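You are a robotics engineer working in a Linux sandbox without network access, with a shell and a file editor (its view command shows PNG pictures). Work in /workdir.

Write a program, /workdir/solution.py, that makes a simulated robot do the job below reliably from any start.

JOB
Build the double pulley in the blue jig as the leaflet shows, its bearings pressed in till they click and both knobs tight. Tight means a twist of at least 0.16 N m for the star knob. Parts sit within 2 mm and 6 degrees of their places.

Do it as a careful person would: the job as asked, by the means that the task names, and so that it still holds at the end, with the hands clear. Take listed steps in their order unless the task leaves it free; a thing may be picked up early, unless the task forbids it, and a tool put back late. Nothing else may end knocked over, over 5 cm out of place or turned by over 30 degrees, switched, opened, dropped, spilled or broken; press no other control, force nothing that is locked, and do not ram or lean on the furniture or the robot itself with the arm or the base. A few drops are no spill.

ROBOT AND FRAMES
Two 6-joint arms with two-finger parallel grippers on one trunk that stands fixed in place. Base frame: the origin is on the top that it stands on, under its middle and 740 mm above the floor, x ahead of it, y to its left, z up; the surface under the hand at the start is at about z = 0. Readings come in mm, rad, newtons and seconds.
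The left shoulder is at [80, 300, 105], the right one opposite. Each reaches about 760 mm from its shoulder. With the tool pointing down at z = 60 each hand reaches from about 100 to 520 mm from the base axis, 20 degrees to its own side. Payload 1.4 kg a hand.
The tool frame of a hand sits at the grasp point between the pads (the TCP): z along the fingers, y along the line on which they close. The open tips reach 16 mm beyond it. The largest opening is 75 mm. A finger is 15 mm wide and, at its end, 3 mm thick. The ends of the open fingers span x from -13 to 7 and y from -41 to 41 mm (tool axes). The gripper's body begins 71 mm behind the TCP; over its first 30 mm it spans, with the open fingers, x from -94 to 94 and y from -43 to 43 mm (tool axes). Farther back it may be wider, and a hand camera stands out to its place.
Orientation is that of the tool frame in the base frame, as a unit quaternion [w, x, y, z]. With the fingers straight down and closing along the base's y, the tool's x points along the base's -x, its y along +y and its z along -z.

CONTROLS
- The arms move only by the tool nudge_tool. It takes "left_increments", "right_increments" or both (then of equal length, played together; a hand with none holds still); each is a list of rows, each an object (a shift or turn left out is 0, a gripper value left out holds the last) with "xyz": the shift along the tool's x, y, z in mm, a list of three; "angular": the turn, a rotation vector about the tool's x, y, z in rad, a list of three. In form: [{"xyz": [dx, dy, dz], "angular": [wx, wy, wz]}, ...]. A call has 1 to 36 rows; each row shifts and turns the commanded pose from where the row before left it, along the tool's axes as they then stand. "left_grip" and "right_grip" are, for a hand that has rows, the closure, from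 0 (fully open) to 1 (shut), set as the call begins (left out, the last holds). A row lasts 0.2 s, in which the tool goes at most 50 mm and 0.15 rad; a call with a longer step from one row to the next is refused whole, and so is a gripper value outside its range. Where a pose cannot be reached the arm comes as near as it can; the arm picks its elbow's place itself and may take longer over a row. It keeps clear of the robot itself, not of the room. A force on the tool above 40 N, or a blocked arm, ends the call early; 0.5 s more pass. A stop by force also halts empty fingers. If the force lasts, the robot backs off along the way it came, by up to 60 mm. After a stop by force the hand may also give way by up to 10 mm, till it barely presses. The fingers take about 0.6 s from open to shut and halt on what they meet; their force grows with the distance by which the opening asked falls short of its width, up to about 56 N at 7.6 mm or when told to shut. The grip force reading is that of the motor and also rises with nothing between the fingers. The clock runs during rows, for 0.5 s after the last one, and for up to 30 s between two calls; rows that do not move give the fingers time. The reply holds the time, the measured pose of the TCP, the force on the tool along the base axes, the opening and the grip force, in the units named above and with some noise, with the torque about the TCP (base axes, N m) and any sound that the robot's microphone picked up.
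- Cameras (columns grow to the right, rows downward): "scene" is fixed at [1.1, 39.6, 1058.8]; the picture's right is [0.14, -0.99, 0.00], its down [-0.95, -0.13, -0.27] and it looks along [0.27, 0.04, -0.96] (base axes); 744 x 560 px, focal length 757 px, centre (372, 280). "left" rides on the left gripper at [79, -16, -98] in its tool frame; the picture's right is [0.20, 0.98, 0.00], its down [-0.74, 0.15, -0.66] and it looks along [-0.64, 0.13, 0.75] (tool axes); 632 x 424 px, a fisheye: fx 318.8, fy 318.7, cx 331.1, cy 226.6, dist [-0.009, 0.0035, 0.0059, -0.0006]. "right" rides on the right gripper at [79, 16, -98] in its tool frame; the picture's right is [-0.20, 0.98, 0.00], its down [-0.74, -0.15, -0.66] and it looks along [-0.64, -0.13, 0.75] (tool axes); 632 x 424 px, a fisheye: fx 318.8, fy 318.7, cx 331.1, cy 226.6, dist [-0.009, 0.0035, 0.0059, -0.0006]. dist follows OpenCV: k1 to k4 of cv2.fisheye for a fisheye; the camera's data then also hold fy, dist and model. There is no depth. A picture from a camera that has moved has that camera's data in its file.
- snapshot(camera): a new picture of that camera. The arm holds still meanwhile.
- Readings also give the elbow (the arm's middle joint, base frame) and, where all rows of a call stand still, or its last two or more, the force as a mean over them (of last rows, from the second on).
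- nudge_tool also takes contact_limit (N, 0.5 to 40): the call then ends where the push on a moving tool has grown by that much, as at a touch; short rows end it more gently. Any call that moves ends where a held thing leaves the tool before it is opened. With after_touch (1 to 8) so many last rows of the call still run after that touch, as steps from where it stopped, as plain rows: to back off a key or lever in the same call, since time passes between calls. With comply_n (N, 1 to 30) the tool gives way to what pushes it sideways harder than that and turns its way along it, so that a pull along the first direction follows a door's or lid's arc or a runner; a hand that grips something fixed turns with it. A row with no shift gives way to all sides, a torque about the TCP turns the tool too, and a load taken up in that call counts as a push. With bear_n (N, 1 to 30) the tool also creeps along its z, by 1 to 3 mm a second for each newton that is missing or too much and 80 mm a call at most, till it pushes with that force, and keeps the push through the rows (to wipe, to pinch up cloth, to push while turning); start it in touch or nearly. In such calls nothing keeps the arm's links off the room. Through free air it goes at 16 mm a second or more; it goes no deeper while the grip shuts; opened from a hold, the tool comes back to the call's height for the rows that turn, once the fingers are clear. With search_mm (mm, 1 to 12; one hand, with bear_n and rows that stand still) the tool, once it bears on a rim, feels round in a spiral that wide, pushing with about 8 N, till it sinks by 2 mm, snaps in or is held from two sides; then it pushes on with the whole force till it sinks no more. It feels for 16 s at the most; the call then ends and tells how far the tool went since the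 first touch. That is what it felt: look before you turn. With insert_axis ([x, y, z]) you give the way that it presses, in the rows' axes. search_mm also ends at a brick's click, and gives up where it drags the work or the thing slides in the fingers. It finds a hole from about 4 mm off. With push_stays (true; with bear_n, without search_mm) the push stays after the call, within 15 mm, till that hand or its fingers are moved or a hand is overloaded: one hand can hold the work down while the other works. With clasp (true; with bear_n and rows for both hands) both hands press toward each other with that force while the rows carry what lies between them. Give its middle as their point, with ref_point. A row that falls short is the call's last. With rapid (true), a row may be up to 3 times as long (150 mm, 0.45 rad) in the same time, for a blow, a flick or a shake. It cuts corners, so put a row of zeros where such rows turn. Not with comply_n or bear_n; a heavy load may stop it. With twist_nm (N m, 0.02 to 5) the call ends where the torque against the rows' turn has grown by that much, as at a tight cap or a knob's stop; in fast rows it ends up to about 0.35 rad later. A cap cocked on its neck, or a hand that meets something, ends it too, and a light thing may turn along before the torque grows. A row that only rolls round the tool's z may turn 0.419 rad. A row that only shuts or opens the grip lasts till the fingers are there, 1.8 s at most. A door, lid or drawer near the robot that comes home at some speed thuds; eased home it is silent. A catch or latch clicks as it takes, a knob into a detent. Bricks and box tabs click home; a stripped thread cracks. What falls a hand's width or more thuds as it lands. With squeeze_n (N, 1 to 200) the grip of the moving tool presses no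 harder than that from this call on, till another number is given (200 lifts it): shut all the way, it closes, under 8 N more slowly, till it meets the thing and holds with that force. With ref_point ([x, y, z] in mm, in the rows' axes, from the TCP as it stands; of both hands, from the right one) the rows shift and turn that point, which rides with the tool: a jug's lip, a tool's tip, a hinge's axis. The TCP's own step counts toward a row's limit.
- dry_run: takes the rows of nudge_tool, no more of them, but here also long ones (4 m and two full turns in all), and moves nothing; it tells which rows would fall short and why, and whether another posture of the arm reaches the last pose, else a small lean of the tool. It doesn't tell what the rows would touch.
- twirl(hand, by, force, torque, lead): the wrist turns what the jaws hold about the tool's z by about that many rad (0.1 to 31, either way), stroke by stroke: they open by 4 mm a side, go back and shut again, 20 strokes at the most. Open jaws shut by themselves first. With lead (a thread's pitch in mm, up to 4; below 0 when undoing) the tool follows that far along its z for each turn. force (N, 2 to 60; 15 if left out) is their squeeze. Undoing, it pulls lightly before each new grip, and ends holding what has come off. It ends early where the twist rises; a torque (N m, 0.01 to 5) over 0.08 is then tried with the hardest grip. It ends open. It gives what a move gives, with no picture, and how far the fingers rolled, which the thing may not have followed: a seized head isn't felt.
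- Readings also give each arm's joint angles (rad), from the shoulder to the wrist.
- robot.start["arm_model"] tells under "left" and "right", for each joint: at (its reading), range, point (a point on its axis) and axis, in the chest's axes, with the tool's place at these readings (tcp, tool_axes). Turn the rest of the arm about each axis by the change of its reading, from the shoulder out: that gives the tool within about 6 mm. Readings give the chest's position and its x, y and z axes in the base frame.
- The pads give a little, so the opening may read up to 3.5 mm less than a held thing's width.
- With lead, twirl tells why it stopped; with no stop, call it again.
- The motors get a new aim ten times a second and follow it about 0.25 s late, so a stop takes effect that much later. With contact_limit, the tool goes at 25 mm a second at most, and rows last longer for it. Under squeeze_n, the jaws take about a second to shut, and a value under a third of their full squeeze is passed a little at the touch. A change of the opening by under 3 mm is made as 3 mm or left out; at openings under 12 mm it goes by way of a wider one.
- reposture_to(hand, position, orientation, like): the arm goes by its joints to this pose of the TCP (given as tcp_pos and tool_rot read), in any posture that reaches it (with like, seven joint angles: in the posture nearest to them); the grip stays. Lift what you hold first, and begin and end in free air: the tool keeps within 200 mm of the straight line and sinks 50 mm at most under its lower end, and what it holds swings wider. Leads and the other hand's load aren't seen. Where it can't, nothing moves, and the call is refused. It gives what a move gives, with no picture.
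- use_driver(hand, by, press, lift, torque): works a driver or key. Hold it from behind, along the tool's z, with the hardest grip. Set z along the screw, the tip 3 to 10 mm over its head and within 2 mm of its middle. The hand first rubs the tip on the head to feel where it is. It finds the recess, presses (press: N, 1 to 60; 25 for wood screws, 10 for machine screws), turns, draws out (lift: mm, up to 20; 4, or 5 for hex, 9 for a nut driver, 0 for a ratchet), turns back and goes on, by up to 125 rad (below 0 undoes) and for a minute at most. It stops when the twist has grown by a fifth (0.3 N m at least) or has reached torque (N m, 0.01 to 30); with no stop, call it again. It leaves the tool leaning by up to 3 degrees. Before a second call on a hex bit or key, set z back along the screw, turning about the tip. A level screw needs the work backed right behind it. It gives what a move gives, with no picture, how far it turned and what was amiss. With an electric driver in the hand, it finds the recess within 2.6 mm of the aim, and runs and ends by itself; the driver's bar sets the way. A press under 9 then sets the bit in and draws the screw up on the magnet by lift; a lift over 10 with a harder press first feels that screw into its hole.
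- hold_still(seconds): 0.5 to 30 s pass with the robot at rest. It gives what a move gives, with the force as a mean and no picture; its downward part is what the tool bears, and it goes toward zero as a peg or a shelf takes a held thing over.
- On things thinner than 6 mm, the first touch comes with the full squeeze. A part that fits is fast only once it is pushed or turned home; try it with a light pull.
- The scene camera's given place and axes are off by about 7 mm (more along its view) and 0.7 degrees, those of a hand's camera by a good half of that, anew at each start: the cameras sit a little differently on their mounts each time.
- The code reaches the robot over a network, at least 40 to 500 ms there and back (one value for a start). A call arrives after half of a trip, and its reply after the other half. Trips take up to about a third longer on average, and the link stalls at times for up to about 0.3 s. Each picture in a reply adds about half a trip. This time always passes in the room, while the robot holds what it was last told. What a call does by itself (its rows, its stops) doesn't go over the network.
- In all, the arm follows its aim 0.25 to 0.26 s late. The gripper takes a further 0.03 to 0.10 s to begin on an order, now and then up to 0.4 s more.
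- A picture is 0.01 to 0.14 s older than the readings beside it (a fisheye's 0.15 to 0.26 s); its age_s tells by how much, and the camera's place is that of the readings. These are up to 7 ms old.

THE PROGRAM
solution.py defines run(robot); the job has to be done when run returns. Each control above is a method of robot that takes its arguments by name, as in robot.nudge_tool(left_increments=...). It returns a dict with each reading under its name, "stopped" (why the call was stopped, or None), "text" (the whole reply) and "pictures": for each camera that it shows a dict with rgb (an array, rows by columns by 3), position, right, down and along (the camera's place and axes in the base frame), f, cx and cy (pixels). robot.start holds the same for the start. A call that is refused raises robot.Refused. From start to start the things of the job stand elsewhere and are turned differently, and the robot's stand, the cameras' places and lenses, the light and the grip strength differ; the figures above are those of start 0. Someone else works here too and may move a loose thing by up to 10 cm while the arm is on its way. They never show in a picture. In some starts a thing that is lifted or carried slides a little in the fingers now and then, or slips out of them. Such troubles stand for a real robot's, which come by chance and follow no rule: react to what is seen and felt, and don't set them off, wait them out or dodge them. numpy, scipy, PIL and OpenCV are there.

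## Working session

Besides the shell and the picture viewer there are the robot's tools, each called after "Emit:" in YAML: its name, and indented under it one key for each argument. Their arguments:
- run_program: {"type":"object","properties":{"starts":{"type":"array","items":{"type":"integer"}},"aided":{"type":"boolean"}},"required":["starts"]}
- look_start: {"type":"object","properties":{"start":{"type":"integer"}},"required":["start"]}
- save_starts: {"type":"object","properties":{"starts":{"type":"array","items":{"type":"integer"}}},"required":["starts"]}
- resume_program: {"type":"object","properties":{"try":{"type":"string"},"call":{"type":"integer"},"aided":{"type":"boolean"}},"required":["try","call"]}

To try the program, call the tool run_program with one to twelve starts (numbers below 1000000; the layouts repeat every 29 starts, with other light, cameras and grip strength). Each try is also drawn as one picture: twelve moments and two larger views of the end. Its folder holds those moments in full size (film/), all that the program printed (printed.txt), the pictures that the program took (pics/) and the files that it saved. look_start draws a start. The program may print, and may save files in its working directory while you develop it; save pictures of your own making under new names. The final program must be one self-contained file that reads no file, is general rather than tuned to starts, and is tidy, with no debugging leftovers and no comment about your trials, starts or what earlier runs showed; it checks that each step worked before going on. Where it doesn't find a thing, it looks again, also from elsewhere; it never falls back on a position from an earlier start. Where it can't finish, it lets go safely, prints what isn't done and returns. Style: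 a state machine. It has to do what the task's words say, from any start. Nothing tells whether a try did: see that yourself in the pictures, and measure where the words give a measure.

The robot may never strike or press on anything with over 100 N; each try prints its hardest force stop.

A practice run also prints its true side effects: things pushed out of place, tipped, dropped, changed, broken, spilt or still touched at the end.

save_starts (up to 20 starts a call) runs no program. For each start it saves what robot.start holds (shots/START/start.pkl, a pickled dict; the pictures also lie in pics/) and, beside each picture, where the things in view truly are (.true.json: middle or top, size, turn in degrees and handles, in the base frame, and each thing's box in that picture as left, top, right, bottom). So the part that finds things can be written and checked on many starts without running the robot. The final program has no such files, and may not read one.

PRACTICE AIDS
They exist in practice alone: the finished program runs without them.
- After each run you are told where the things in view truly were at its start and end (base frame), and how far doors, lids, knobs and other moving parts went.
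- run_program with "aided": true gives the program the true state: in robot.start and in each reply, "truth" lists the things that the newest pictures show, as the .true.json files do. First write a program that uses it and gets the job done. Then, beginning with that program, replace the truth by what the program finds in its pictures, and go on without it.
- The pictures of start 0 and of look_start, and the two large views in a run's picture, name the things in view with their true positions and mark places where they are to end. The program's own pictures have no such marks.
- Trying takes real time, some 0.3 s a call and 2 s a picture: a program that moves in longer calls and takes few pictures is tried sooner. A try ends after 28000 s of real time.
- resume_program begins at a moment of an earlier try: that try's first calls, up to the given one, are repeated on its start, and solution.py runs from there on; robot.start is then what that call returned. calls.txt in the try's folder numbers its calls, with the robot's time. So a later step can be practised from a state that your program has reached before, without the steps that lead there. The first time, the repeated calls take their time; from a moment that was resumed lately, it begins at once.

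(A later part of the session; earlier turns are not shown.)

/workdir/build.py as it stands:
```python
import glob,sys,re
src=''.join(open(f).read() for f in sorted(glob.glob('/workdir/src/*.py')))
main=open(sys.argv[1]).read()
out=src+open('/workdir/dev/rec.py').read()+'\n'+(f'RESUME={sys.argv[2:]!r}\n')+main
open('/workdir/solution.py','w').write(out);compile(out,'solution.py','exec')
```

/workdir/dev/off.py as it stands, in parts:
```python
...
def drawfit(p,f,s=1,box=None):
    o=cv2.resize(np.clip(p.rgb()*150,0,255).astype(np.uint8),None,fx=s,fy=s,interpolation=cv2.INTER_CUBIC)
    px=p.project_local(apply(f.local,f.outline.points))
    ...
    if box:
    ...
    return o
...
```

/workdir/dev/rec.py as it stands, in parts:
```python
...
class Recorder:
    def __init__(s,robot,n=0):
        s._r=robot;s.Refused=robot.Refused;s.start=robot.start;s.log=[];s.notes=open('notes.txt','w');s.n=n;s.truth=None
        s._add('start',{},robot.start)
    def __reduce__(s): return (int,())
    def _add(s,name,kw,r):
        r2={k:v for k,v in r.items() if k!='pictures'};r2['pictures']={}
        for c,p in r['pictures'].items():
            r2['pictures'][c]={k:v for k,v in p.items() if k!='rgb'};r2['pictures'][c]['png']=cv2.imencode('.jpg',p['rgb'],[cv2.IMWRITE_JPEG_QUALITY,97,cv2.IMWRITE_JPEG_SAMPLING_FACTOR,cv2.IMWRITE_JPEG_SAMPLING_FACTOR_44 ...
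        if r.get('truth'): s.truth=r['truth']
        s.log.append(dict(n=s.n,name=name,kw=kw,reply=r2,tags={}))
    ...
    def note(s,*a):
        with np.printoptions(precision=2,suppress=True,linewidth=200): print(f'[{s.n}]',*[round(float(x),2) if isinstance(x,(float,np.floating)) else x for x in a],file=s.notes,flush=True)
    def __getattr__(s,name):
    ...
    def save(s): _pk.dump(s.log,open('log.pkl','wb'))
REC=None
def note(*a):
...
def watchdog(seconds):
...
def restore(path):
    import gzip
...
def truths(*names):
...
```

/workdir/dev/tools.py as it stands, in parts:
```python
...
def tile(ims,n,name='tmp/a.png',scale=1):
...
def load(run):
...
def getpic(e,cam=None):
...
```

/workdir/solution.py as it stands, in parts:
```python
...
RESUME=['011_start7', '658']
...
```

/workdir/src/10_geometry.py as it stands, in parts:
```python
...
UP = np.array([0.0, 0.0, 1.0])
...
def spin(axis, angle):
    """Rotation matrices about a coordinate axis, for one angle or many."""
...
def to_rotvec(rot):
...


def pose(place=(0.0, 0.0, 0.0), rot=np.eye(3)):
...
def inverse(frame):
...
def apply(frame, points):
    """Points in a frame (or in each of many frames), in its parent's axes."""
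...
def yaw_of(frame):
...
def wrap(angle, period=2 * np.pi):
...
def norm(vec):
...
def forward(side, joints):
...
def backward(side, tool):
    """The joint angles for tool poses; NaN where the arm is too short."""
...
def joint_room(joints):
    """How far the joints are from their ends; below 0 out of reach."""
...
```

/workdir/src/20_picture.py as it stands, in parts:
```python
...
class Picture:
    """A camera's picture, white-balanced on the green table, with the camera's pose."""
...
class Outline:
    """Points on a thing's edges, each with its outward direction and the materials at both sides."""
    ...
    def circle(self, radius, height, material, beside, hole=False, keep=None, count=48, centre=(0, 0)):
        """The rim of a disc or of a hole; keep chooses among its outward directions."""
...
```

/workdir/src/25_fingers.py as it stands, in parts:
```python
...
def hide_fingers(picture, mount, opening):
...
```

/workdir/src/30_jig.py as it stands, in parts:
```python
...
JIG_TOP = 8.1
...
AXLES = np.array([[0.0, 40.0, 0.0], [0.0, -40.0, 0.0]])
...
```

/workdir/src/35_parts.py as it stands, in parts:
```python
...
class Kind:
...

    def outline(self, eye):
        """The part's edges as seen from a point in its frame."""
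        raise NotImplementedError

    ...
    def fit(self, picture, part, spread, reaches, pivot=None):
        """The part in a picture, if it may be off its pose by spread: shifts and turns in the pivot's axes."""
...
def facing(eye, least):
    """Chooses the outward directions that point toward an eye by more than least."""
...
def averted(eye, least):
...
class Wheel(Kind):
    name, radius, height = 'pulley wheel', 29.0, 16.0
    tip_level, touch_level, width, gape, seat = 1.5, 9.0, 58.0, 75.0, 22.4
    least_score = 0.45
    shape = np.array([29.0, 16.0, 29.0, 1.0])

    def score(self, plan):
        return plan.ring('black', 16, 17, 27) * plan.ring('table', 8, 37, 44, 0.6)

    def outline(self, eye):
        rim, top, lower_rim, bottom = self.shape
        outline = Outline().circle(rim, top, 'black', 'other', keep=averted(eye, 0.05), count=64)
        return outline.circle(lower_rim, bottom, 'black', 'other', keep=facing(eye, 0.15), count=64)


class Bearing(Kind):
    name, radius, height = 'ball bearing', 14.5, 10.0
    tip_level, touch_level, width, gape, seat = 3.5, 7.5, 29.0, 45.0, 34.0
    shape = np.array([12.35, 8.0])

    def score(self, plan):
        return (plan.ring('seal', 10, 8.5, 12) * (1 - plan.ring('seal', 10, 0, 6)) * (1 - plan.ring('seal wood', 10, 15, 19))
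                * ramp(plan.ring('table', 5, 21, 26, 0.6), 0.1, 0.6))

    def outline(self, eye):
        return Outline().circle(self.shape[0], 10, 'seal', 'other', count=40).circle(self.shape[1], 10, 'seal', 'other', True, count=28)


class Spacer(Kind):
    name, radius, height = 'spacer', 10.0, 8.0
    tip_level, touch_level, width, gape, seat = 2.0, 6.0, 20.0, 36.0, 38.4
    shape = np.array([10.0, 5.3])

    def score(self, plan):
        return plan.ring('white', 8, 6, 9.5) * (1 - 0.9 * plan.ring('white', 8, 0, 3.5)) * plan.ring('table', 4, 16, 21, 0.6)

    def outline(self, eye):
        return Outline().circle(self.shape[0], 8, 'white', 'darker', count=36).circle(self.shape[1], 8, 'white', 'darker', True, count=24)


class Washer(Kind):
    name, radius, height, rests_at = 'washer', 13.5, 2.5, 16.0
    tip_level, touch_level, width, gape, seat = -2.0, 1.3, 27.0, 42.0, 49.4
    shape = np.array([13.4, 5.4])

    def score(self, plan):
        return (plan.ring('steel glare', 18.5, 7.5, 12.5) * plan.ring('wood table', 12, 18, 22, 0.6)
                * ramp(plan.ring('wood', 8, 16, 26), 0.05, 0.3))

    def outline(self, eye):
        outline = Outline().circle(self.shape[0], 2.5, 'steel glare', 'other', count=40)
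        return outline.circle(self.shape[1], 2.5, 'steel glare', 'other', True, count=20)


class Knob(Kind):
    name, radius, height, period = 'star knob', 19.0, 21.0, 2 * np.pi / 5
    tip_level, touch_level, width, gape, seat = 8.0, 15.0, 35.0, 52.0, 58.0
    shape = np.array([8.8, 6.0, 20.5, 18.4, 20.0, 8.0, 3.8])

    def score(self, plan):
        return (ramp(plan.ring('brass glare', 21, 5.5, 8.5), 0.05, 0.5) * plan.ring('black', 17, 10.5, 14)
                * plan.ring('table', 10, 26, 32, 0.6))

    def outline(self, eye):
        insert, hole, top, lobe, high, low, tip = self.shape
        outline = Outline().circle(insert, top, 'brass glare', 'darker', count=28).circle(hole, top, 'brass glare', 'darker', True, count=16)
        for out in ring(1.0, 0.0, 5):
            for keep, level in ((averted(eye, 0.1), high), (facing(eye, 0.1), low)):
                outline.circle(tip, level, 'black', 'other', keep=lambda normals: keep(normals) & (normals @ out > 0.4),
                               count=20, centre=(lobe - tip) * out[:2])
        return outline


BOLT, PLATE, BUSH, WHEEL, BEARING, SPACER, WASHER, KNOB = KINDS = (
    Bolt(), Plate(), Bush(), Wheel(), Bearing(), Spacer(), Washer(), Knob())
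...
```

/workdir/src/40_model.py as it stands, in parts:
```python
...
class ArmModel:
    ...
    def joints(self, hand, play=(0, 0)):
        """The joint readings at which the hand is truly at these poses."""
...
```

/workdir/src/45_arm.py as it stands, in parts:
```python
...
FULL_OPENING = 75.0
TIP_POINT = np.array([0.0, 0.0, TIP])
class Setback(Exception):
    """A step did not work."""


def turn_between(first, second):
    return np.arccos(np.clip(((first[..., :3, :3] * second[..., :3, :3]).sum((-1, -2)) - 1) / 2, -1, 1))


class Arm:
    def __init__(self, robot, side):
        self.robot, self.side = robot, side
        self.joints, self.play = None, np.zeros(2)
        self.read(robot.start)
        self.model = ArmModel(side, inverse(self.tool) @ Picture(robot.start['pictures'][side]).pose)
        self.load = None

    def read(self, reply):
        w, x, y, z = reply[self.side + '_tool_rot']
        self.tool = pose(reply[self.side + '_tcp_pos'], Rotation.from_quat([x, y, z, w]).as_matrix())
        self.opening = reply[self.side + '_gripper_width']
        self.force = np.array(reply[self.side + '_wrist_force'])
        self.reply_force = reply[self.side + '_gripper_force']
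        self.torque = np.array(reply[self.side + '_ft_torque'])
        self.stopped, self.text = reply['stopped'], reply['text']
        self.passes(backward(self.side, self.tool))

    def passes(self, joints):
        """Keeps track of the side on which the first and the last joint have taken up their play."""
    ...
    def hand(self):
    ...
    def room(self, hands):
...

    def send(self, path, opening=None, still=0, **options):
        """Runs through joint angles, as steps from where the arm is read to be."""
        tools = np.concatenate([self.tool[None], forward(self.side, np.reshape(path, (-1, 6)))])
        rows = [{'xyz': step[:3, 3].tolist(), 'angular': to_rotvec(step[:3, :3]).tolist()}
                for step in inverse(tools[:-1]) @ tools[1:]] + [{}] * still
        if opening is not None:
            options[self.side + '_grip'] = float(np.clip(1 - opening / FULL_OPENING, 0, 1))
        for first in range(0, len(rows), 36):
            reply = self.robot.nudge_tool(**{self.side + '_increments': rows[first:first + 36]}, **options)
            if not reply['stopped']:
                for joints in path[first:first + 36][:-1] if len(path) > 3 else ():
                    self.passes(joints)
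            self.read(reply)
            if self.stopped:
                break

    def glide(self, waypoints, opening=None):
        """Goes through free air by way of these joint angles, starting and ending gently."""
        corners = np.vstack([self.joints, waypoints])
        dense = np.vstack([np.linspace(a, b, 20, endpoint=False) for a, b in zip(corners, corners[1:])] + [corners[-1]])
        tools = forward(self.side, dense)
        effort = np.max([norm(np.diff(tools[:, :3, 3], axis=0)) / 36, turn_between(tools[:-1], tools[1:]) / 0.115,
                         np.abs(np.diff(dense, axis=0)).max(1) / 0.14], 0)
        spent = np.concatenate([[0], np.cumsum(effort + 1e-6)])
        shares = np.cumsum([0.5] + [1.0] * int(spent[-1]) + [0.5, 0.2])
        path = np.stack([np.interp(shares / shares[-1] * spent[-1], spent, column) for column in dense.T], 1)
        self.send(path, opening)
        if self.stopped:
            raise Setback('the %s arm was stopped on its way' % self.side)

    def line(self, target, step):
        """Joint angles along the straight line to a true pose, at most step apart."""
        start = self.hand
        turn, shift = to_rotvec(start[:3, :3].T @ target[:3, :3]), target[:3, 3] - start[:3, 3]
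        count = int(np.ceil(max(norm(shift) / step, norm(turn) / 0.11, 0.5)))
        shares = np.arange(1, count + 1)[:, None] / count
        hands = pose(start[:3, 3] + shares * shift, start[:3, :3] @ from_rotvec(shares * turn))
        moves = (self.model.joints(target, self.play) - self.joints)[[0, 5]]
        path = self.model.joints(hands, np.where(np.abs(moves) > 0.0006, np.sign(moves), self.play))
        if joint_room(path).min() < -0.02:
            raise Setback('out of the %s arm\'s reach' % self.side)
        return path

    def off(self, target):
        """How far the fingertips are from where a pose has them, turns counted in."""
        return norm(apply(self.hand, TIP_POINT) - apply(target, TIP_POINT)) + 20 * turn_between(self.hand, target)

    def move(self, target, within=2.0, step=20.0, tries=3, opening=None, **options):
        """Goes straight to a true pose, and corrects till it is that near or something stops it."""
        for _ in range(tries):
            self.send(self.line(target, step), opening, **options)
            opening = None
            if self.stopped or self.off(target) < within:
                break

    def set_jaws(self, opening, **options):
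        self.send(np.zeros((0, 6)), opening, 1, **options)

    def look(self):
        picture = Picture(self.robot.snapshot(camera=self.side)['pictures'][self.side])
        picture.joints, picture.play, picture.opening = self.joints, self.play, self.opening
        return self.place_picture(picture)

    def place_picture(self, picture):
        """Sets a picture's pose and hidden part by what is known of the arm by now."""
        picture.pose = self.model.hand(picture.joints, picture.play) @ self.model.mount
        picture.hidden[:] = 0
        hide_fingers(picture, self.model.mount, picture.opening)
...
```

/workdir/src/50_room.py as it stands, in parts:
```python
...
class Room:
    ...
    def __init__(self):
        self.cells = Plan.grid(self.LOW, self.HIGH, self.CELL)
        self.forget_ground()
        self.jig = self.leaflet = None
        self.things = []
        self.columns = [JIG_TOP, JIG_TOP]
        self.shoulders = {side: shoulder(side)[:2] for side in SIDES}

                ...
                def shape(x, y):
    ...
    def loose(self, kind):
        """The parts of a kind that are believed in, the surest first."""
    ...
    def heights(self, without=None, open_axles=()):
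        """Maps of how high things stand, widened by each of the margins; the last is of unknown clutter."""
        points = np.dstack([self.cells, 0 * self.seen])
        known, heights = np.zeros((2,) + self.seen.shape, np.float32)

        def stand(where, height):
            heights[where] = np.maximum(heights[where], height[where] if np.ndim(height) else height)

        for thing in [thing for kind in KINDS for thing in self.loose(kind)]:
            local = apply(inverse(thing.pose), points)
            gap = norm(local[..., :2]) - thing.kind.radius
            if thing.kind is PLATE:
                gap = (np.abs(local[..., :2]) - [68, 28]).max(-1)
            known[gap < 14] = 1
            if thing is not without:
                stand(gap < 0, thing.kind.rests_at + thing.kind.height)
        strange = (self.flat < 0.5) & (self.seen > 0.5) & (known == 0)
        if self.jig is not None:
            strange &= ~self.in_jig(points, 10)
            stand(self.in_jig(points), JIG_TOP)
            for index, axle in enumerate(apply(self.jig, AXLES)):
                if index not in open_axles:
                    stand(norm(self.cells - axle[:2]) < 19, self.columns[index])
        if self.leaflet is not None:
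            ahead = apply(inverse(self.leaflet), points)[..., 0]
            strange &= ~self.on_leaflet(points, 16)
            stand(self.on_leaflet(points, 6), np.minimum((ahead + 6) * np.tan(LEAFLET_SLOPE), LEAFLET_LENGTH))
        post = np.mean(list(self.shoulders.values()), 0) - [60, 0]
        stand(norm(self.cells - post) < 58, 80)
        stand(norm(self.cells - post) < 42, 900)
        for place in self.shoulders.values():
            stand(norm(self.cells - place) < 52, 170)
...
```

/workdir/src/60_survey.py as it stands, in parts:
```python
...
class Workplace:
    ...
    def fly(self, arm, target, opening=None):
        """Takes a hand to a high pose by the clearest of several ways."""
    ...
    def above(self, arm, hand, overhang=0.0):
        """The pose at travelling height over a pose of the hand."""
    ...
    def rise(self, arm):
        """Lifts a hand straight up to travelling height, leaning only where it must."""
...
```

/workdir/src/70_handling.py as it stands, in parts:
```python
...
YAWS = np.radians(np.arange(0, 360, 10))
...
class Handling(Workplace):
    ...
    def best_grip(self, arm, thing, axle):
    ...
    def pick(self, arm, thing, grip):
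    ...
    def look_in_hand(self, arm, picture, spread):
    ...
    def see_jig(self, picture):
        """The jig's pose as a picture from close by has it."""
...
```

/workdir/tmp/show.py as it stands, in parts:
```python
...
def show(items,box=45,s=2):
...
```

```bash
cd /workdir && python - <<'E'
import pickle
L=pickle.load(open('runs/012_start7/log.pkl','rb'))
for e in L[::-1]:
    if e['reply'].get('truth'):
        for t in e['reply']['truth']:
            if t['name'] in('star knob',) or 'jig' in t['name']: print(t)
        break
s=open('dev/rec.py').read()
s=s.replace("print(f'[{s.n}]',","print(f'[{s.n} {s.t:.0f}s {_tm.time()-s.t0:.0f}]',").replace("s.truth=None\n","s.truth=None;s.t0=_tm.time();s.t=0\n").replace("        if r.get('truth'):","        s.t=r.get('t',s.t)\n        if r.get('truth'):")
open('dev/rec.py','w').write(s)
s=open('src/45_arm.py').read()
s=s.replace('''    def send(self, path, opening=None, still=0, **options):
        """Runs through joint angles, as steps from where the arm is read to be."""
        tools = np.concatenate([self.tool[None], forward(self.side, np.reshape(path, (-1, 6)))])
''','''    def send(self, path, opening=None, still=0, onward=False, wait=0, **options):
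        """Runs through joint angles, as steps from where the arm is read to be."""
        tools = np.concatenate([(self.aim if onward else self.tool)[None], forward(self.side, np.reshape(path, (-1, 6)))])
        self.aim = tools[-1]
''').replace("rows = [{'xyz'","rows = [{}] * wait + [{'xyz'")
open('src/45_arm.py','w').write(s)
E
cat > tmp/m3.py <<'E'
def knob(w,axle):
    kind=KNOB
    options=[(*w.best_grip(arm,thing,axle),arm,thing) for thing in w.room.loose(kind)[:2] for arm in w.arms[axle:axle+1]]
    cost,grip,arm,thing=min(options,key=lambda o:o[0]);note('cost',cost)
    w.pick(arm,thing,grip)
    turns=YAWS;jig=w.room.jig
    def hand_for(jig,level,t): return jig@pose(AXLES[axle]+np.asarray(level)[...,None]*UP,spin(2,t))@inverse(arm.load.pose)
    J=arm.model.joints(hand_for(jig,61,turns))
    ok=joint_room(J)>.06;t=turns[ok][np.argmax(J[ok,5])]
    w.fly(arm,w.above(arm,hand_for(jig,73,t),8))
    arm.move(hand_for(jig,66,t),1)
    p=arm.look();w.look_in_hand(arm,p,(1,.3,.5,.005,.01,.02));jig=w.see_jig(p)
    arm.move(hand_for(jig,63,t),.6,8,5)
    arm.send(arm.line(hand_for(jig,56,t),2));note('down',arm.hand[:3,3]-hand_for(jig,0,t)[:3,3],arm.force)
    def rep(l): 
        m=inverse(jig@pose(AXLES[axle]))@arm.hand@arm.load.pose
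        note(l,np.degrees(wrap(yaw_of(m)-t)),m[:3,3],arm.force,arm.torque,arm.joints[5],arm.opening)
    level=57;S=np.radians(216)
    for stroke in range(14):
        n=12 if stroke else 26;sh=np.arange(1,n+1)/n
        arm.send(arm.model.joints(hand_for(jig,level-.9*sh,t-S*sh),(0,-1)),0,onward=True,wait=2,twist_nm=.3,rapid=True,squeeze_n=200);level-=.9*(stroke>0)-1*(stroke==0);rep('turn')
        if stroke<2 or arm.stopped: arm.look();note(truths(kind.name))
        if arm.stopped:
            now=t+wrap(yaw_of(inverse(jig)@arm.hand@arm.load.pose)-t+S/2)-S/2
            arm.aim=arm.tool
            for k in range(14):
                now-=.03
                arm.send(arm.model.joints(hand_for(jig,level,now),(0,-1)),onward=True);rep('more')
                if k%4==0: arm.look();note(truths(kind.name))
            break
        sh=np.arange(1,11)/10
        arm.send(arm.model.joints(hand_for(jig,level+0*sh,t-S+S*sh),(0,1)),50,onward=True,wait=2,rapid=True);rep('back')
    arm.set_jaws(50);arm.load=None;w.rise(arm);arm.look();note(truths(kind.name))
def run(robot):
    global REC
    watchdog(1500);robot=REC=Recorder(robot,int(RESUME[1]))
    try:
        w=restore(f'/workdir/runs/{RESUME[0]}/ck_{RESUME[1]}.pkl');w.__class__=Handling
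        knob(w,0)
    except BaseException: print(_tb.format_exc()[-300:])
    robot.save()
E
python build.py tmp/m3.py 011_start7 658
```

```text
{'name': 'star knob', 'centre': [328.0, 166.0, 66.0], 'size': [35.0, 37.0, 21.0], 'yaw': 65.0, 'tilt': 0, 'foot_top_z': [55.0, 76.0]}
{'name': 'star knob', 'centre': [336.0, -29.0, 11.0], 'size': [35.0, 37.0, 21.0], 'yaw': -115.0, 'tilt': 0, 'foot_top_z': [0.0, 21.0]}
```

Emit:
resume_program:
  try: "011_start7"
  call: 658
  aided: true

```text
start 7: the program ran to its end; ended at 927 s after 41 calls; force stops 0; side effects: pulley knob is still touched; picture: runs/013_start7/film.png
truly, at the start (base frame, mm): side plate middle [221.0, 386.0, 18.0], turned -72.0 degrees; side plate middle [306.0, 414.0, 18.0], turned -72.0 degrees; axle bolt middle [372.0, -89.0, 26.0], turned 115.0 degrees; flanged bush middle [443.0, 134.0, 5.0], turned 16.0 degrees; pulley wheel middle [411.0, -166.0, 8.0], turned -83.0 degrees; spacer middle [320.0, -96.0, 4.0], turned 98.0 degrees; washer middle [297.0, -283.0, 17.0], turned -70.0 degrees; axle bolt middle [443.0, 355.0, 26.0], turned 105.0 degrees; flanged bush middle [192.0, 35.0, 5.0], turned 49.0 degrees; pulley wheel middle [204.0, 214.0, 8.0], turned -153.0 degrees; spacer middle [119.0, 26.0, 4.0], turned -2.0 degrees; washer middle [346.0, -265.0, 17.0], turned -70.0 degrees; ball bearing middle [213.0, -176.0, 5.0], turned -11.0 degrees; star knob middle [152.0, 116.0, 11.0], turned -7.0 degrees; ball bearing middle [571.0, -105.0, 5.0], turned -59.0 degrees; star knob middle [336.0, -29.0, 11.0], turned -115.0 degrees
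truly, at the end (base frame, mm): side plate middle [328.0, 125.0, 18.0], turned -90.0 degrees; side plate middle [327.0, 125.0, 49.0], turned -90.0 degrees; axle bolt middle [328.0, 85.0, 36.0], turned 150.0 degrees; pulley wheel middle [327.0, 86.0, 30.0], turned -39.0 degrees; washer middle [327.0, 165.0, 51.0], turned -7.0 degrees; pulley wheel middle [327.0, 165.0, 30.0], turned -157.0 degrees; washer middle [328.0, 85.0, 52.0], turned -53.0 degrees; star knob middle [326.0, 166.0, 64.0], turned 158.0 degrees; star knob middle [336.0, -29.0, 11.0], turned -115.0 degrees; washer pegs middle [322.0, -274.0, 10.0], turned -70.0 degrees; pulley leaflet middle [580.0, 143.0, 133.0], turned -90.0 degrees; plate rest middle [263.0, 400.0, 8.0], turned -72.0 degrees; enamel mug middle [568.0, -405.0, 40.0], turned 50.0 degrees; hex key middle [548.0, -235.0, 3.0], turned -115.0 degrees; tape measure middle [638.0, -205.0, 33.0], turned -70.0 degrees; insulating tape middle [668.0, -325.0, 10.0], turned -90.0 degrees
893, in send
    self.passes(joints)
    ~~~~~~~~~~~^^^^^^^^
  File "solution.py", line 855, in passes
    self.play = np.clip(self.play + (joints - self.joints)[[0, 5]] / 0.0018, -1, 1)
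                                    ~~~~~~~~~~~~~~~~~~~~~~^^^^^^^^
IndexError: invalid index to scalar variable.
```

```bash
cd /workdir; grep -v -e '] fly' -e 'contact$' -e look_at -e 'near off' runs/013_start7/notes.txt | cut -c1-150
```

```text
[658 829s 0] cost 0.0
[666 842s 11] grasp off [0.11 0.28 0.09] [ 0.1 -0.7  0. ]
[667 844s 13] gripped 35.7 16.9 [ 0.46  0.09 -0.1 ] [0.  0.4 0.3]
[669 846s 15] in hand 0.69 0.58 [0.19 0.14 0.08] [-0.02 -1.19 -0.24] [-0.2   0.14 24.  ] 35.7 [('star k', [152.0, 114.0, 93.0], [82.0, 103.0], -6.0, 0
[672 850s 21] in hand 0.69 0.53 [ 0.09  0.   -0.07] [-0.   -0.06  0.02] [-0.31  0.14 24.07] 35.7 [('star k', [328.0, 165.0, 78.0], [67.0, 90.0], 54.0,
[672 850s 21] jig [ 3  2  0 16] [ 0.51 -1.54  0.46] [-0.09  0.03 -0.03]
[676 855s 54] down [ 0.55 -1.42 58.59] [-1.1  0.9  8.1]
[677 862s 122] turn 144.7 [ 0.15  0.55 58.59] [ 2.4 -1.8  3.7] [0.01 0.07 0.07] -1.61 35.4
[678 862s 125] [('star k', [326.0, 164.0, 71.0], [60.0, 82.0], -161.0, 1), ('star k', [336.0, -29.0, 11.0], [0.0, 21.0], -115.0, 0)]
[679 865s 134] back -0.19 [ 1.49 -0.83 58.37] [ 4.2 -0.2  0.2] [ 0.01  0.04 -0.03] 1.84 50.3
[680 869s 172] turn 144.54 [ 0.59  1.62 57.8 ] [2.5 0.  0.4] [0.01 0.05 0.05] -1.62 35.4
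[681 869s 175] [('star k', [328.0, 165.0, 70.0], [60.0, 81.0], -16.0, 1), ('star k', [336.0, -29.0, 11.0], [0.0, 21.0], -115.0, 0)]
[682 873s 183] back 0.13 [ 2.19 -0.02 57.86] [1.7 0.1 0.4] [-0.03  0.03 -0.05] 1.84 50.3
[683 876s 223] turn 144.44 [ 0.21  1.69 56.9 ] [ 3.8 -1.8  0.7] [0.06 0.06 0.09] -1.62 35.4
[684 880s 233] back -0.19 [ 1.33 -0.1  56.88] [ 2.6 -0.2  0.4] [-0.03  0.03 -0.07] 1.84 50.3
[685 884s 267] turn 144.54 [ 0.83  1.32 55.98] [ 3.6 -1.5  1. ] [0.02 0.09 0.08] -1.62 35.4
[686 887s 275] back 0.06 [ 2.26 -0.42 56.06] [ 0.3 -0.3  1.4] [ 0.02  0.01 -0.06] 1.84 50.3
[687 891s 310] turn 144.69 [ 0.53  1.86 55.3 ] [ 3.4 -0.9  0.3] [0.04 0.06 0.08] -1.61 35.0
[688 894s 318] back 0.06 [ 1.5  -0.49 54.58] [3.4 0.  0.8] [ 0.03  0.01 -0.07] 1.84 50.0
[689 898s 354] turn 144.69 [ 0.32  1.84 54.09] [ 3.5 -1.5 -0.1] [0.05 0.1  0.06] -1.61 35.0
[690 901s 361] back 0.05 [ 1.55  0.27 54.57] [ 3.2 -0.3  1.3] [-0.04  0.07 -0.03] 1.84 50.0
[691 905s 394] turn 144.39 [ 0.23  1.99 53.89] [ 2.8 -1.9  0.4] [0.04 0.09 0.06] -1.62 35.0
[692 908s 401] back -0.19 [ 0.89 -0.07 53.48] [ 2.6 -0.2  0.7] [-0.02  0.02 -0.03] 1.84 50.0
[693 912s 435] turn 144.55 [ 0.89  1.85 52.76] [ 2.7 -1.6  1.5] [0.03 0.08 0.09] -1.62 35.0
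[694 915s 442] back -0.19 [ 0.57  0.3  52.47] [ 4.  -0.6  0.3] [-0.04  0.   -0.05] 1.84 50.0
[695 919s 475] turn 144.8 [ 0.73  1.48 51.46] [ 2.3 -2.7  0.9] [0.   0.01 0.05] -1.62 34.7
[696 922s 483] back 0.05 [ 1.4   0.34 51.97] [ 4.2 -0.6  0.6] [ 0.   -0.01 -0.04] 1.84 49.6
[697 926s 514]   robot: nudge_tool stopped in row 11 (left hand): the torque grew by the amount asked
[697 926s 514] turn -128.74 [-1.75  1.17 51.1 ] [-2.6  1.1  0.3] [ 0.02  0.05 -0.02] -0.23 33.7
[698 926s 518] [('star k', [326.0, 165.0, 64.0], [53.0, 75.0], 159.0, 1), ('star k', [336.0, -29.0, 11.0], [0.0, 21.0], -115.0, 0)]
```

```bash
cd /workdir && python - <<'E'
s=open('src/45_arm.py').read()
s=s.replace("""        tools = np.concatenate([(self.aim if onward else self.tool)[None], forward(self.side, np.reshape(path, (-1, 6)))])""","""        path = np.reshape(path, (-1, 6))
        tools = np.concatenate([(self.aim if onward else self.tool)[None], forward(self.side, path)])""")
open('src/45_arm.py','w').write(s)
E
cat > tmp/m3.py <<'E'
def run(robot):
    global REC
    watchdog(900);robot=REC=Recorder(robot,int(RESUME[1]))
    try:
        w=restore(f'/workdir/runs/{RESUME[0]}/ck_669.pkl');w.__class__=Handling
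        arm=w.arms[0];arm.read(robot.start);arm.aim=arm.tool;arm.play[1]=-1
        axis=w.room.jig@pose(AXLES[0]);h0=arm.hand;now=0
        def rep(l):
            note(l,round(now,2),np.degrees(wrap(yaw_of(arm.hand)-yaw_of(h0))),arm.hand[:3,3]-h0[:3,3],arm.force,arm.torque,arm.opening,arm.reply_force)
        for k in range(16):
            now-=.04 if k<8 else .07
            arm.send(arm.model.joints(axis@pose(rot=spin(2,now))@inverse(axis)@h0,(0,-1)),onward=True);rep('more')
            if k%4==3: arm.look();note(truths('star knob')[:1])
            if abs(arm.torque[2])>2.5 or 'crack' in arm.text: break
        arm.send(arm.joints,onward=True);rep('relax')
        arm.set_jaws(50);arm.load=None;w.rise(arm);arm.look();note(truths('star knob','washer','axle bolt','side plate'))
    except BaseException: print(_tb.format_exc()[-300:])
    robot.save()
E
python build.py tmp/m3.py 013_start7 697
```

```text
(no output)
```

Emit:
resume_program:
  try: "013_start7"
  call: 697
  aided: true

```text
start 7: the program ran to its end; ended at 926 s after 0 calls; force stops 0; side effects: pulley knob is still touched; picture: runs/014_start7/film.png
truly, at the start (base frame, mm): side plate middle [221.0, 386.0, 18.0], turned -72.0 degrees; side plate middle [306.0, 414.0, 18.0], turned -72.0 degrees; axle bolt middle [372.0, -89.0, 26.0], turned 115.0 degrees; flanged bush middle [443.0, 134.0, 5.0], turned 16.0 degrees; pulley wheel middle [411.0, -166.0, 8.0], turned -83.0 degrees; spacer middle [320.0, -96.0, 4.0], turned 98.0 degrees; washer middle [297.0, -283.0, 17.0], turned -70.0 degrees; axle bolt middle [443.0, 355.0, 26.0], turned 105.0 degrees; flanged bush middle [192.0, 35.0, 5.0], turned 49.0 degrees; pulley wheel middle [204.0, 214.0, 8.0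], turned -153.0 degrees; spacer middle [119.0, 26.0, 4.0], turned -2.0 degrees; washer middle [346.0, -265.0, 17.0], turned -70.0 degrees; ball bearing middle [213.0, -176.0, 5.0], turned -11.0 degrees; star knob middle [152.0, 116.0, 11.0], turned -7.0 degrees; ball bearing middle [571.0, -105.0, 5.0], turned -59.0 degrees; star knob middle [336.0, -29.0, 11.0], turned -115.0 degrees
truly, at the end (base frame, mm): side plate middle [328.0, 125.0, 18.0], turned -90.0 degrees; side plate middle [327.0, 125.0, 49.0], turned -90.0 degrees; axle bolt middle [328.0, 85.0, 36.0], turned 150.0 degrees; pulley wheel middle [327.0, 86.0, 30.0], turned -39.0 degrees; washer middle [327.0, 165.0, 51.0], turned -6.0 degrees; axle bolt middle [328.0, 165.0, 36.0], turned 84.0 degrees; pulley wheel middle [327.0, 165.0, 31.0], turned -157.0 degrees; washer middle [328.0, 85.0, 52.0], turned -52.0 degrees; star knob middle [326.0, 165.0, 64.0], turned 159.0 degrees; star knob middle [336.0, -29.0, 11.0], turned -115.0 degrees; washer pegs middle [322.0, -274.0, 10.0], turned -70.0 degrees; pulley leaflet middle [580.0, 143.0, 133.0], turned -90.0 degrees; plate rest middle [263.0, 400.0, 8.0], turned -72.0 degrees; enamel mug middle [568.0, -405.0, 40.0], turned 50.0 degrees; hex key middle [548.0, -235.0, 3.0], turned -115.0 degrees; tape measure middle [638.0, -205.0, 33.0], turned -70.0 degrees
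7hp6-python3-3.13.15/lib/python3.13/gzip.py", line 205, in __init__
    fileobj = self.myfileobj = builtins.open(filename, mode or 'rb')
                               ~~~~~~~~~~~~~^^^^^^^^^^^^^^^^^^^^^^^^
FileNotFoundError: [Errno 2] No such file or directory: '/workdir/runs/013_start7/ck_669.pkl'
```

```bash
cd /workdir; ls runs | tail -2; grep -v -e '] fly' -e 'contact$' runs/$(ls runs | tail -1)/notes.txt | cut -c1-400
```

```text
013_start7
014_start7
```

```bash
cd /workdir && ls runs/012_start7/ck* runs/013_start7/ck* ; sed -i "s#f'/workdir/runs/{RESUME\[0\]}/ck_669.pkl'#'/workdir/runs/012_start7/ck_682.pkl'#" tmp/m3.py && python build.py tmp/m3.py 013_start7 697
```

```text
runs/012_start7/ck_682.pklls: cannot access 'runs/013_start7/ck*': No such file or directory
```

Emit:
resume_program:
  try: "013_start7"
  call: 697
  aided: true

```text
start 7: the program ran to its end; ended at 947 s after 24 calls; force stops 0; side effects: none; picture: runs/015_start7/film.png
truly, at the start (base frame, mm): side plate middle [221.0, 386.0, 18.0], turned -72.0 degrees; side plate middle [306.0, 414.0, 18.0], turned -72.0 degrees; axle bolt middle [372.0, -89.0, 26.0], turned 115.0 degrees; flanged bush middle [443.0, 134.0, 5.0], turned 16.0 degrees; pulley wheel middle [411.0, -166.0, 8.0], turned -83.0 degrees; spacer middle [320.0, -96.0, 4.0], turned 98.0 degrees; washer middle [297.0, -283.0, 17.0], turned -70.0 degrees; axle bolt middle [443.0, 355.0, 26.0], turned 105.0 degrees; flanged bush middle [192.0, 35.0, 5.0], turned 49.0 degrees; pulley wheel middle [204.0, 214.0, 8.0], turned -153.0 degrees; spacer middle [119.0, 26.0, 4.0], turned -2.0 degrees; washer middle [346.0, -265.0, 17.0], turned -70.0 degrees; ball bearing middle [213.0, -176.0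, 5.0], turned -11.0 degrees; star knob middle [152.0, 116.0, 11.0], turned -7.0 degrees; ball bearing middle [571.0, -105.0, 5.0], turned -59.0 degrees; star knob middle [336.0, -29.0, 11.0], turned -115.0 degrees
truly, at the end (base frame, mm): side plate middle [328.0, 125.0, 18.0], turned -91.0 degrees; side plate middle [327.0, 125.0, 49.0], turned -90.0 degrees; axle bolt middle [328.0, 85.0, 36.0], turned 149.0 degrees; pulley wheel middle [327.0, 85.0, 30.0], turned -40.0 degrees; washer middle [328.0, 165.0, 51.0], turned -7.0 degrees; pulley wheel middle [328.0, 165.0, 30.0], turned -158.0 degrees; washer middle [328.0, 85.0, 52.0], turned -53.0 degrees; star knob middle [328.0, 166.0, 64.0], turned 109.0 degrees; star knob middle [336.0, -29.0, 11.0], turned -115.0 degrees; washer pegs middle [322.0, -274.0, 10.0], turned -70.0 degrees; pulley leaflet middle [580.0, 143.0, 133.0], turned -90.0 degrees; plate rest middle [263.0, 400.0, 8.0], turned -72.0 degrees; enamel mug middle [568.0, -405.0, 40.0], turned 50.0 degrees; hex key middle [548.0, -235.0, 3.0], turned -115.0 degrees; tape measure middle [638.0, -205.0, 33.0], turned -70.0 degrees; insulating tape middle [668.0, -325.0, 10.0], turned -90.0 degrees
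```

```bash
cd /workdir; grep -v -e '] fly' -e 'contact$' runs/$(ls runs | tail -1)/notes.txt | cut -c1-400
```

```text
[698 926s 11] more -0.04 -1.34 [ 0.14 -0.17  0.01] [-1.2  0.8  0. ] [-0.03  0.06  0.1 ] 33.7 57.7
[699 927s 20] more -0.08 -3.19 [-0.04 -0.42  0.03] [ 2.4 -1.5  1.7] [-0.04  0.04  0.19] 33.7 57.7
[700 928s 29] more -0.12 -4.83 [-0.28 -0.48  0.25] [0.9 1.7 1. ] [-0.05  0.03  0.33] 33.7 57.7
[701 929s 39] more -0.16 -6.47 [-0.33 -0.44  0.26] [-1.4  1.3  0.7] [-0.03  0.07  0.39] 33.7 58.7
[702 929s 41] [('star k', [326.0, 165.0, 64.0], [53.0, 75.0], 152.0, 1)]
[703 931s 51] more -0.2 -8.07 [-0.37 -0.18  0.29] [ 1.2 -0.1 -0.4] [-0.06  0.1   0.49] 33.7 58.2
[704 932s 63] more -0.24 -9.86 [-0.56 -0.32  0.42] [ 5.9 -2.3  1.5] [-0.07  0.19  0.58] 33.7 58.1
[705 932s 74] more -0.28 -11.29 [-0.61 -0.58  0.33] [ 2.   0.9 -0.7] [-0.05  0.15  0.75] 33.7 57.9
[706 934s 87] more -0.32 -13.19 [-0.83 -0.12  0.35] [-3.8  2.6  0.5] [-0.08  0.1   0.93] 33.7 58.0
[707 934s 90] [('star k', [326.0, 165.0, 64.0], [53.0, 75.0], 146.0, 1)]
[708 935s 102] more -0.39 -15.9 [-1.14 -0.62  0.58] [ 4.9 -3.1  1.4] [0.04 0.17 1.2 ] 33.3 58.8
[709 936s 113] more -0.46 -19.66 [-0.94 -0.82  0.11] [ 1.3  1.5 -0.3] [-0.12  0.24  1.1 ] 33.7 57.7
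[710 937s 122] more -0.53 -23.92 [-0.86 -0.87  0.16] [ 2.4  1.2 -0.2] [-0.11  0.28  1.04] 33.7 58.1
[711 938s 133] more -0.6 -30.34 [-0.25 -0.27  0.22] [-0.1  2.4 -0.6] [-0.29  0.29  0.61] 33.7 58.0
[712 938s 135] [('star k', [327.0, 166.0, 64.0], [53.0, 75.0], 130.0, 1)]
[713 939s 146] more -0.67 -38.02 [ 0.57 -0.21  0.49] [ 2.5 -1.   0.4] [ 0.03  0.06 -0.12] 33.7 57.8
[714 940s 157] more -0.74 -42.65 [ 0.44 -0.01  0.44] [ 1.3 -0.5  1.1] [ 0.04  0.03 -0.15] 33.7 57.5
[715 941s 167] more -0.81 -46.38 [ 0.39 -0.16  0.47] [ 1.9 -1.4  0.4] [ 0.    0.07 -0.06] 33.7 58.3
[716 942s 176] more -0.88 -50.11 [ 0.41 -0.02  0.51] [ 3.7 -1.1  0.3] [-0.01  0.03  0.07] 33.7 58.2
[717 942s 181] [('star k', [327.0, 166.0, 64.0], [53.0, 74.0], 110.0, 1)]
[718 944s 189] relax -0.88 -50.05 [ 0.49 -0.66  0.4 ] [ 1.6 -0.9  0. ] [0.03 0.04 0.02] 33.7 58.3
[721 946s 199] [('side p', [328.0, 125.0, 18.0], [16.0, 19.0], -91.0, 0), ('side p', [327.0, 125.0, 49.0], [46.0, 51.0], -90.0, 1), ('axle b', [328.0, 85.0, 36.0], [10.0, 61.0], 149.0, 0), ('washer', [328.0, 165.0, 51.0], [49.0, 52.0], -7.0, 1), ('washer', [328.0, 85.0, 52.0], [50.0, 53.0], -53.0, 1), ('star k', [328.0, 166.0, 64.0], [53.0, 74.0], 109.0, 0), ('star k', [336.0, -29.0, 11.0], [0.0, 
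```

```bash
cd /workdir && cat tmp/m1.py && python - <<'E'
s=open('src/45_arm.py').read()
s=s.replace('''    """A step did not work."""
''','''    """A step did not work."""


class Dropped(Setback):
    """The held part has left the fingers."""
''')
s=s.replace('''        self.joints, self.play = None, np.zeros(2)
        self.read(robot.start)
''','''        self.joints, self.play, self.clicks = None, np.zeros(2), 0
        self.read(robot.start)
        self.aim = self.tool
''')
s=s.replace('''        self.stopped, self.text = reply['stopped'], reply['text']
''','''        self.stopped = reply['stopped']
        self.clicks += any(line.startswith('heard') and ('snap' in line or 'click' in line) for line in reply['text'].splitlines())
''')
a=s.index("    def send(");b=s.index("    def glide(")
s=s[:a]+'''    def send(self, path, opening=None, onward=False, wait=0, **options):
        """Runs through joint angles after wait still rows, from where the arm is or, if onward, from its last aim."""
        path = np.reshape(path, (-1, 6))
        tools = np.concatenate([(self.aim if onward else self.tool)[None], forward(self.side, path)])
        rows = [{}] * wait + [{'xyz': step[:3, 3].tolist(), 'angular': to_rotvec(step[:3, :3]).tolist()}
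                              for step in inverse(tools[:-1]) @ tools[1:]]
        if opening is not None:
            options[self.side + '_grip'] = float(np.clip(1 - opening / FULL_OPENING, 0, 1))
        for first in range(0, len(rows), 36):
            reply = self.robot.nudge_tool(**{self.side + '_increments': rows[first:first + 36]}, **options)
            if reply['stopped']:
                break
        for joints in path[:-1] if len(path) > 3 and not reply['stopped'] else ():
            self.passes(joints)
        self.read(reply)
        self.aim = self.tool if self.stopped else tools[-1]
        if self.load is not None and opening is None and self.opening < 0.6 * self.load.kind.width:
            raise Dropped('the %s slipped out of the %s hand' % (self.load.kind.name, self.side))

'''+s[b:]
s=s.replace('''    def line(self, target, step):
        """Joint angles along the straight line to a true pose, at most step apart."""
        start = self.hand
''','''    def line(self, target, step, start=None):
        """Joint angles along the straight line to a true pose, at most step apart."""
        start = self.hand if start is None else start
''')
a=s.index("    def off(");b=s.index("    def look(")
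s=s[:a]+'''    def off(self, target):
        """How far the fingertips are from where a pose has them: mostly the miss to the side."""
        miss = apply(self.hand, TIP_POINT) - apply(target, TIP_POINT)
        return norm(miss * [1, 1, 0.4]) + 10 * turn_between(self.hand, target)

    def move(self, target, within=2.0, step=20.0, tries=3, opening=None):
        """Goes straight through free air to a true pose, and corrects till it is that near."""
        for _ in range(tries):
            self.send(self.line(target, step), opening)
            opening = None
            if self.stopped:
                raise Setback('the %s arm was stopped on its way' % self.side)
            if self.off(target) < within:
                break

    def push(self, target, step=4.0, **options):
        """Shifts the aim straight to a true pose; what is in the way bears the soft joints' force."""
        start = self.model.hand(backward(self.side, self.aim), self.play)
        self.send(self.line(target, step, start), onward=True, **options)

    def set_jaws(self, opening):
        self.send([], opening, True, 1)

'''+s[b:]
open('src/45_arm.py','w').write(s)

s=open('src/30_jig.py').read()
print(s[:400])
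s=open('src/50_room.py').read()
s=s.replace("        self.columns = [JIG_TOP, JIG_TOP]\n","        self.built = []\n")
a=s.index("        for thing in [thing for kind in KINDS for thing in self.loose(kind)]:");b=s.index("        strange = (self.flat")
s=s[:a]+'''        axles = apply(self.jig, AXLES[list(open_axles)]) if open_axles else np.zeros((0, 3))
        built = [thing for thing in self.built if np.all(norm(axles[:, :2] - thing.pose[:2, 3]) > 45)]
        for thing in built + [thing for kind in KINDS for thing in self.loose(kind)]:
            local = apply(inverse(thing.pose), points)
            gap = norm(local[..., :2]) - thing.kind.radius
            if thing.kind is PLATE:
                gap = (np.abs(local[..., :2]) - [68, 28]).max(-1)
            known[gap < 14] = 1
            if thing is not without:
                stand(gap < 0, thing.pose[2, 3] + thing.kind.height)
'''+s[b:]
a=s.index("            for index, axle in enumerate(apply(self.jig, AXLES)):");b=s.index("        if self.leaflet is not None:")
s=s[:a]+s[b:]
open('src/50_room.py','w').write(s)

s=open('src/35_parts.py').read()
s=s.replace("    def outline(self, eye):\n        \"\"\"The part's edges","    def outline(self, eye):\n        \"\"\"The part's edges")
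s=s.replace("1.5, 9.0, 58.0, 75.0, 22.4","1.2, 9.0, 58.0, 75.0, 22.4").replace("3.5, 7.5, 29.0, 45.0, 34.0","4.0, 7.5, 29.0, 45.0, 28.5")
s=s.replace("2.0, 6.0, 20.0, 36.0, 38.4","1.5, 5.5, 20.0, 36.0, 38.5").replace("-2.0, 1.3, 27.0, 42.0, 49.4","-2.0, 1.3, 27.0, 42.0, 49.5").replace("8.0, 15.0, 35.0, 52.0, 58.0","8.0, 15.0, 35.0, 52.0, 52.5")
s=s.replace('''        return Outline().circle(self.shape[0], 8, 'white', 'darker', count=36).circle(self.shape[1], 8, 'white', 'darker', True, count=24)
''','''        if norm(eye) > 175:
            return Outline().circle(self.shape[0], 8, 'white', 'darker', count=36).circle(self.shape[1], 8, 'white', 'darker', True, count=24)
        outline = Outline().circle(self.shape[0], 8, 'grey', 'any', keep=averted(eye, 0.2), count=40)
        return outline.circle(self.shape[0], 0, 'grey', 'any', keep=facing(eye, 0.3), count=40).circle(self.shape[1], 8, 'grey', 'any', True, count=24)
''')
open('src/35_parts.py','w').write(s)
E
cat > tmp/t1.py <<'E'
exec(open('/workdir/tmp/show.py').read().split("if __name__")[0])
L=load('011_start7');ims=[]
for e in L:
    t=e['tags']
    if t.get('kind')=='spacer':
        p=Picture(getpic(e))
        if 'hand' in t: p.pose=t['cam'];hide_fingers(p,inverse(t['hand'])@t['cam'],t['opening'])
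        part=p.pose@t['fit'];f=SPACER.fit(p,part,(2,2,1,0.01,0.01,0),(6,3,2));print(e['n'],norm(t['fit'][:3,3]).round(),f.share,f.merit,f.x[:3])
        ims.append(drawfit(p,f,3,14))
tile(ims,6)
E
python tmp/t1.py
```

```text
def run(robot):
    global REC
    watchdog(500);robot=REC=Recorder(robot)
    try:
        w=Workplace(robot);w.survey()
        for k in range(14):
            missing=[kind for kind in KINDS if len(w.room.loose(kind))<2];note('missing',[m.name for m in missing])
            if not missing: break
            w.search(missing)
        for k in KINDS: note(k.name,[(t.pose[:2,3].round(),round(float(t.belief),1)) for t in w.room.things if t.kind is k])
        checkpoint(w,'surveyed');print(REC.n,k,_tm.process_time())
    except BaseException: print(_tb.format_exc()[-600:])
    robot.save()
# ----------------------------------------------------------------------------
# The jig. Its frame lies on the table under its middle, x away from the robot.
# ----------------------------------------------------------------------------

JIG_HALF = np.array([41.95, 100.0])
JIG_TOP = 8.1
COLLAR_TOP = 14.4
AXLES = np.array([[0.0, 40.0, 0.0], [0.0, -40.0, 0.0]])
JIG_CORNERS = np.array([[x * JIG_HALF
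539 221.0 0.9666666666666667 0.9057211471069999 [0.02 0.02 0.09]
541 160.0 0.7894736842105263 0.6286212359157651 [-0.34 -0.18 -0.18]
547 143.0 0.5416666666666666 0.42689503053620553 [0.54 0.58 0.13]
550 143.0 0.8958333333333334 0.6949273270523232 [-0.95 -0.04 -0.83]
557 143.0 0.9574468085106383 0.7408684751097737 [-1.07 -0.05 -0.87]
562 179.0 0.6166666666666667 0.48464498127429423 [0.03 0.13 0.25]
564 220.0 1.0 0.9040190984104487 [-0.03  0.2   0.55]
566 163.0 0.7719298245614035 0.5789832153890166 [-0.25  0.3   0.56]
570 144.0 0.7083333333333334 0.5438550739108872 [-0.14  0.25  0.03]
573 144.0 1.0 0.7276136709492668 [-0.1   0.05  0.04]
580 144.0 0.9787234042553191 0.7912301258377276 [-0.16 -0.12 -0.25]
585 180.0 0.5666666666666667 0.5049115036756221 [-0.06  0.29  0.59]
```

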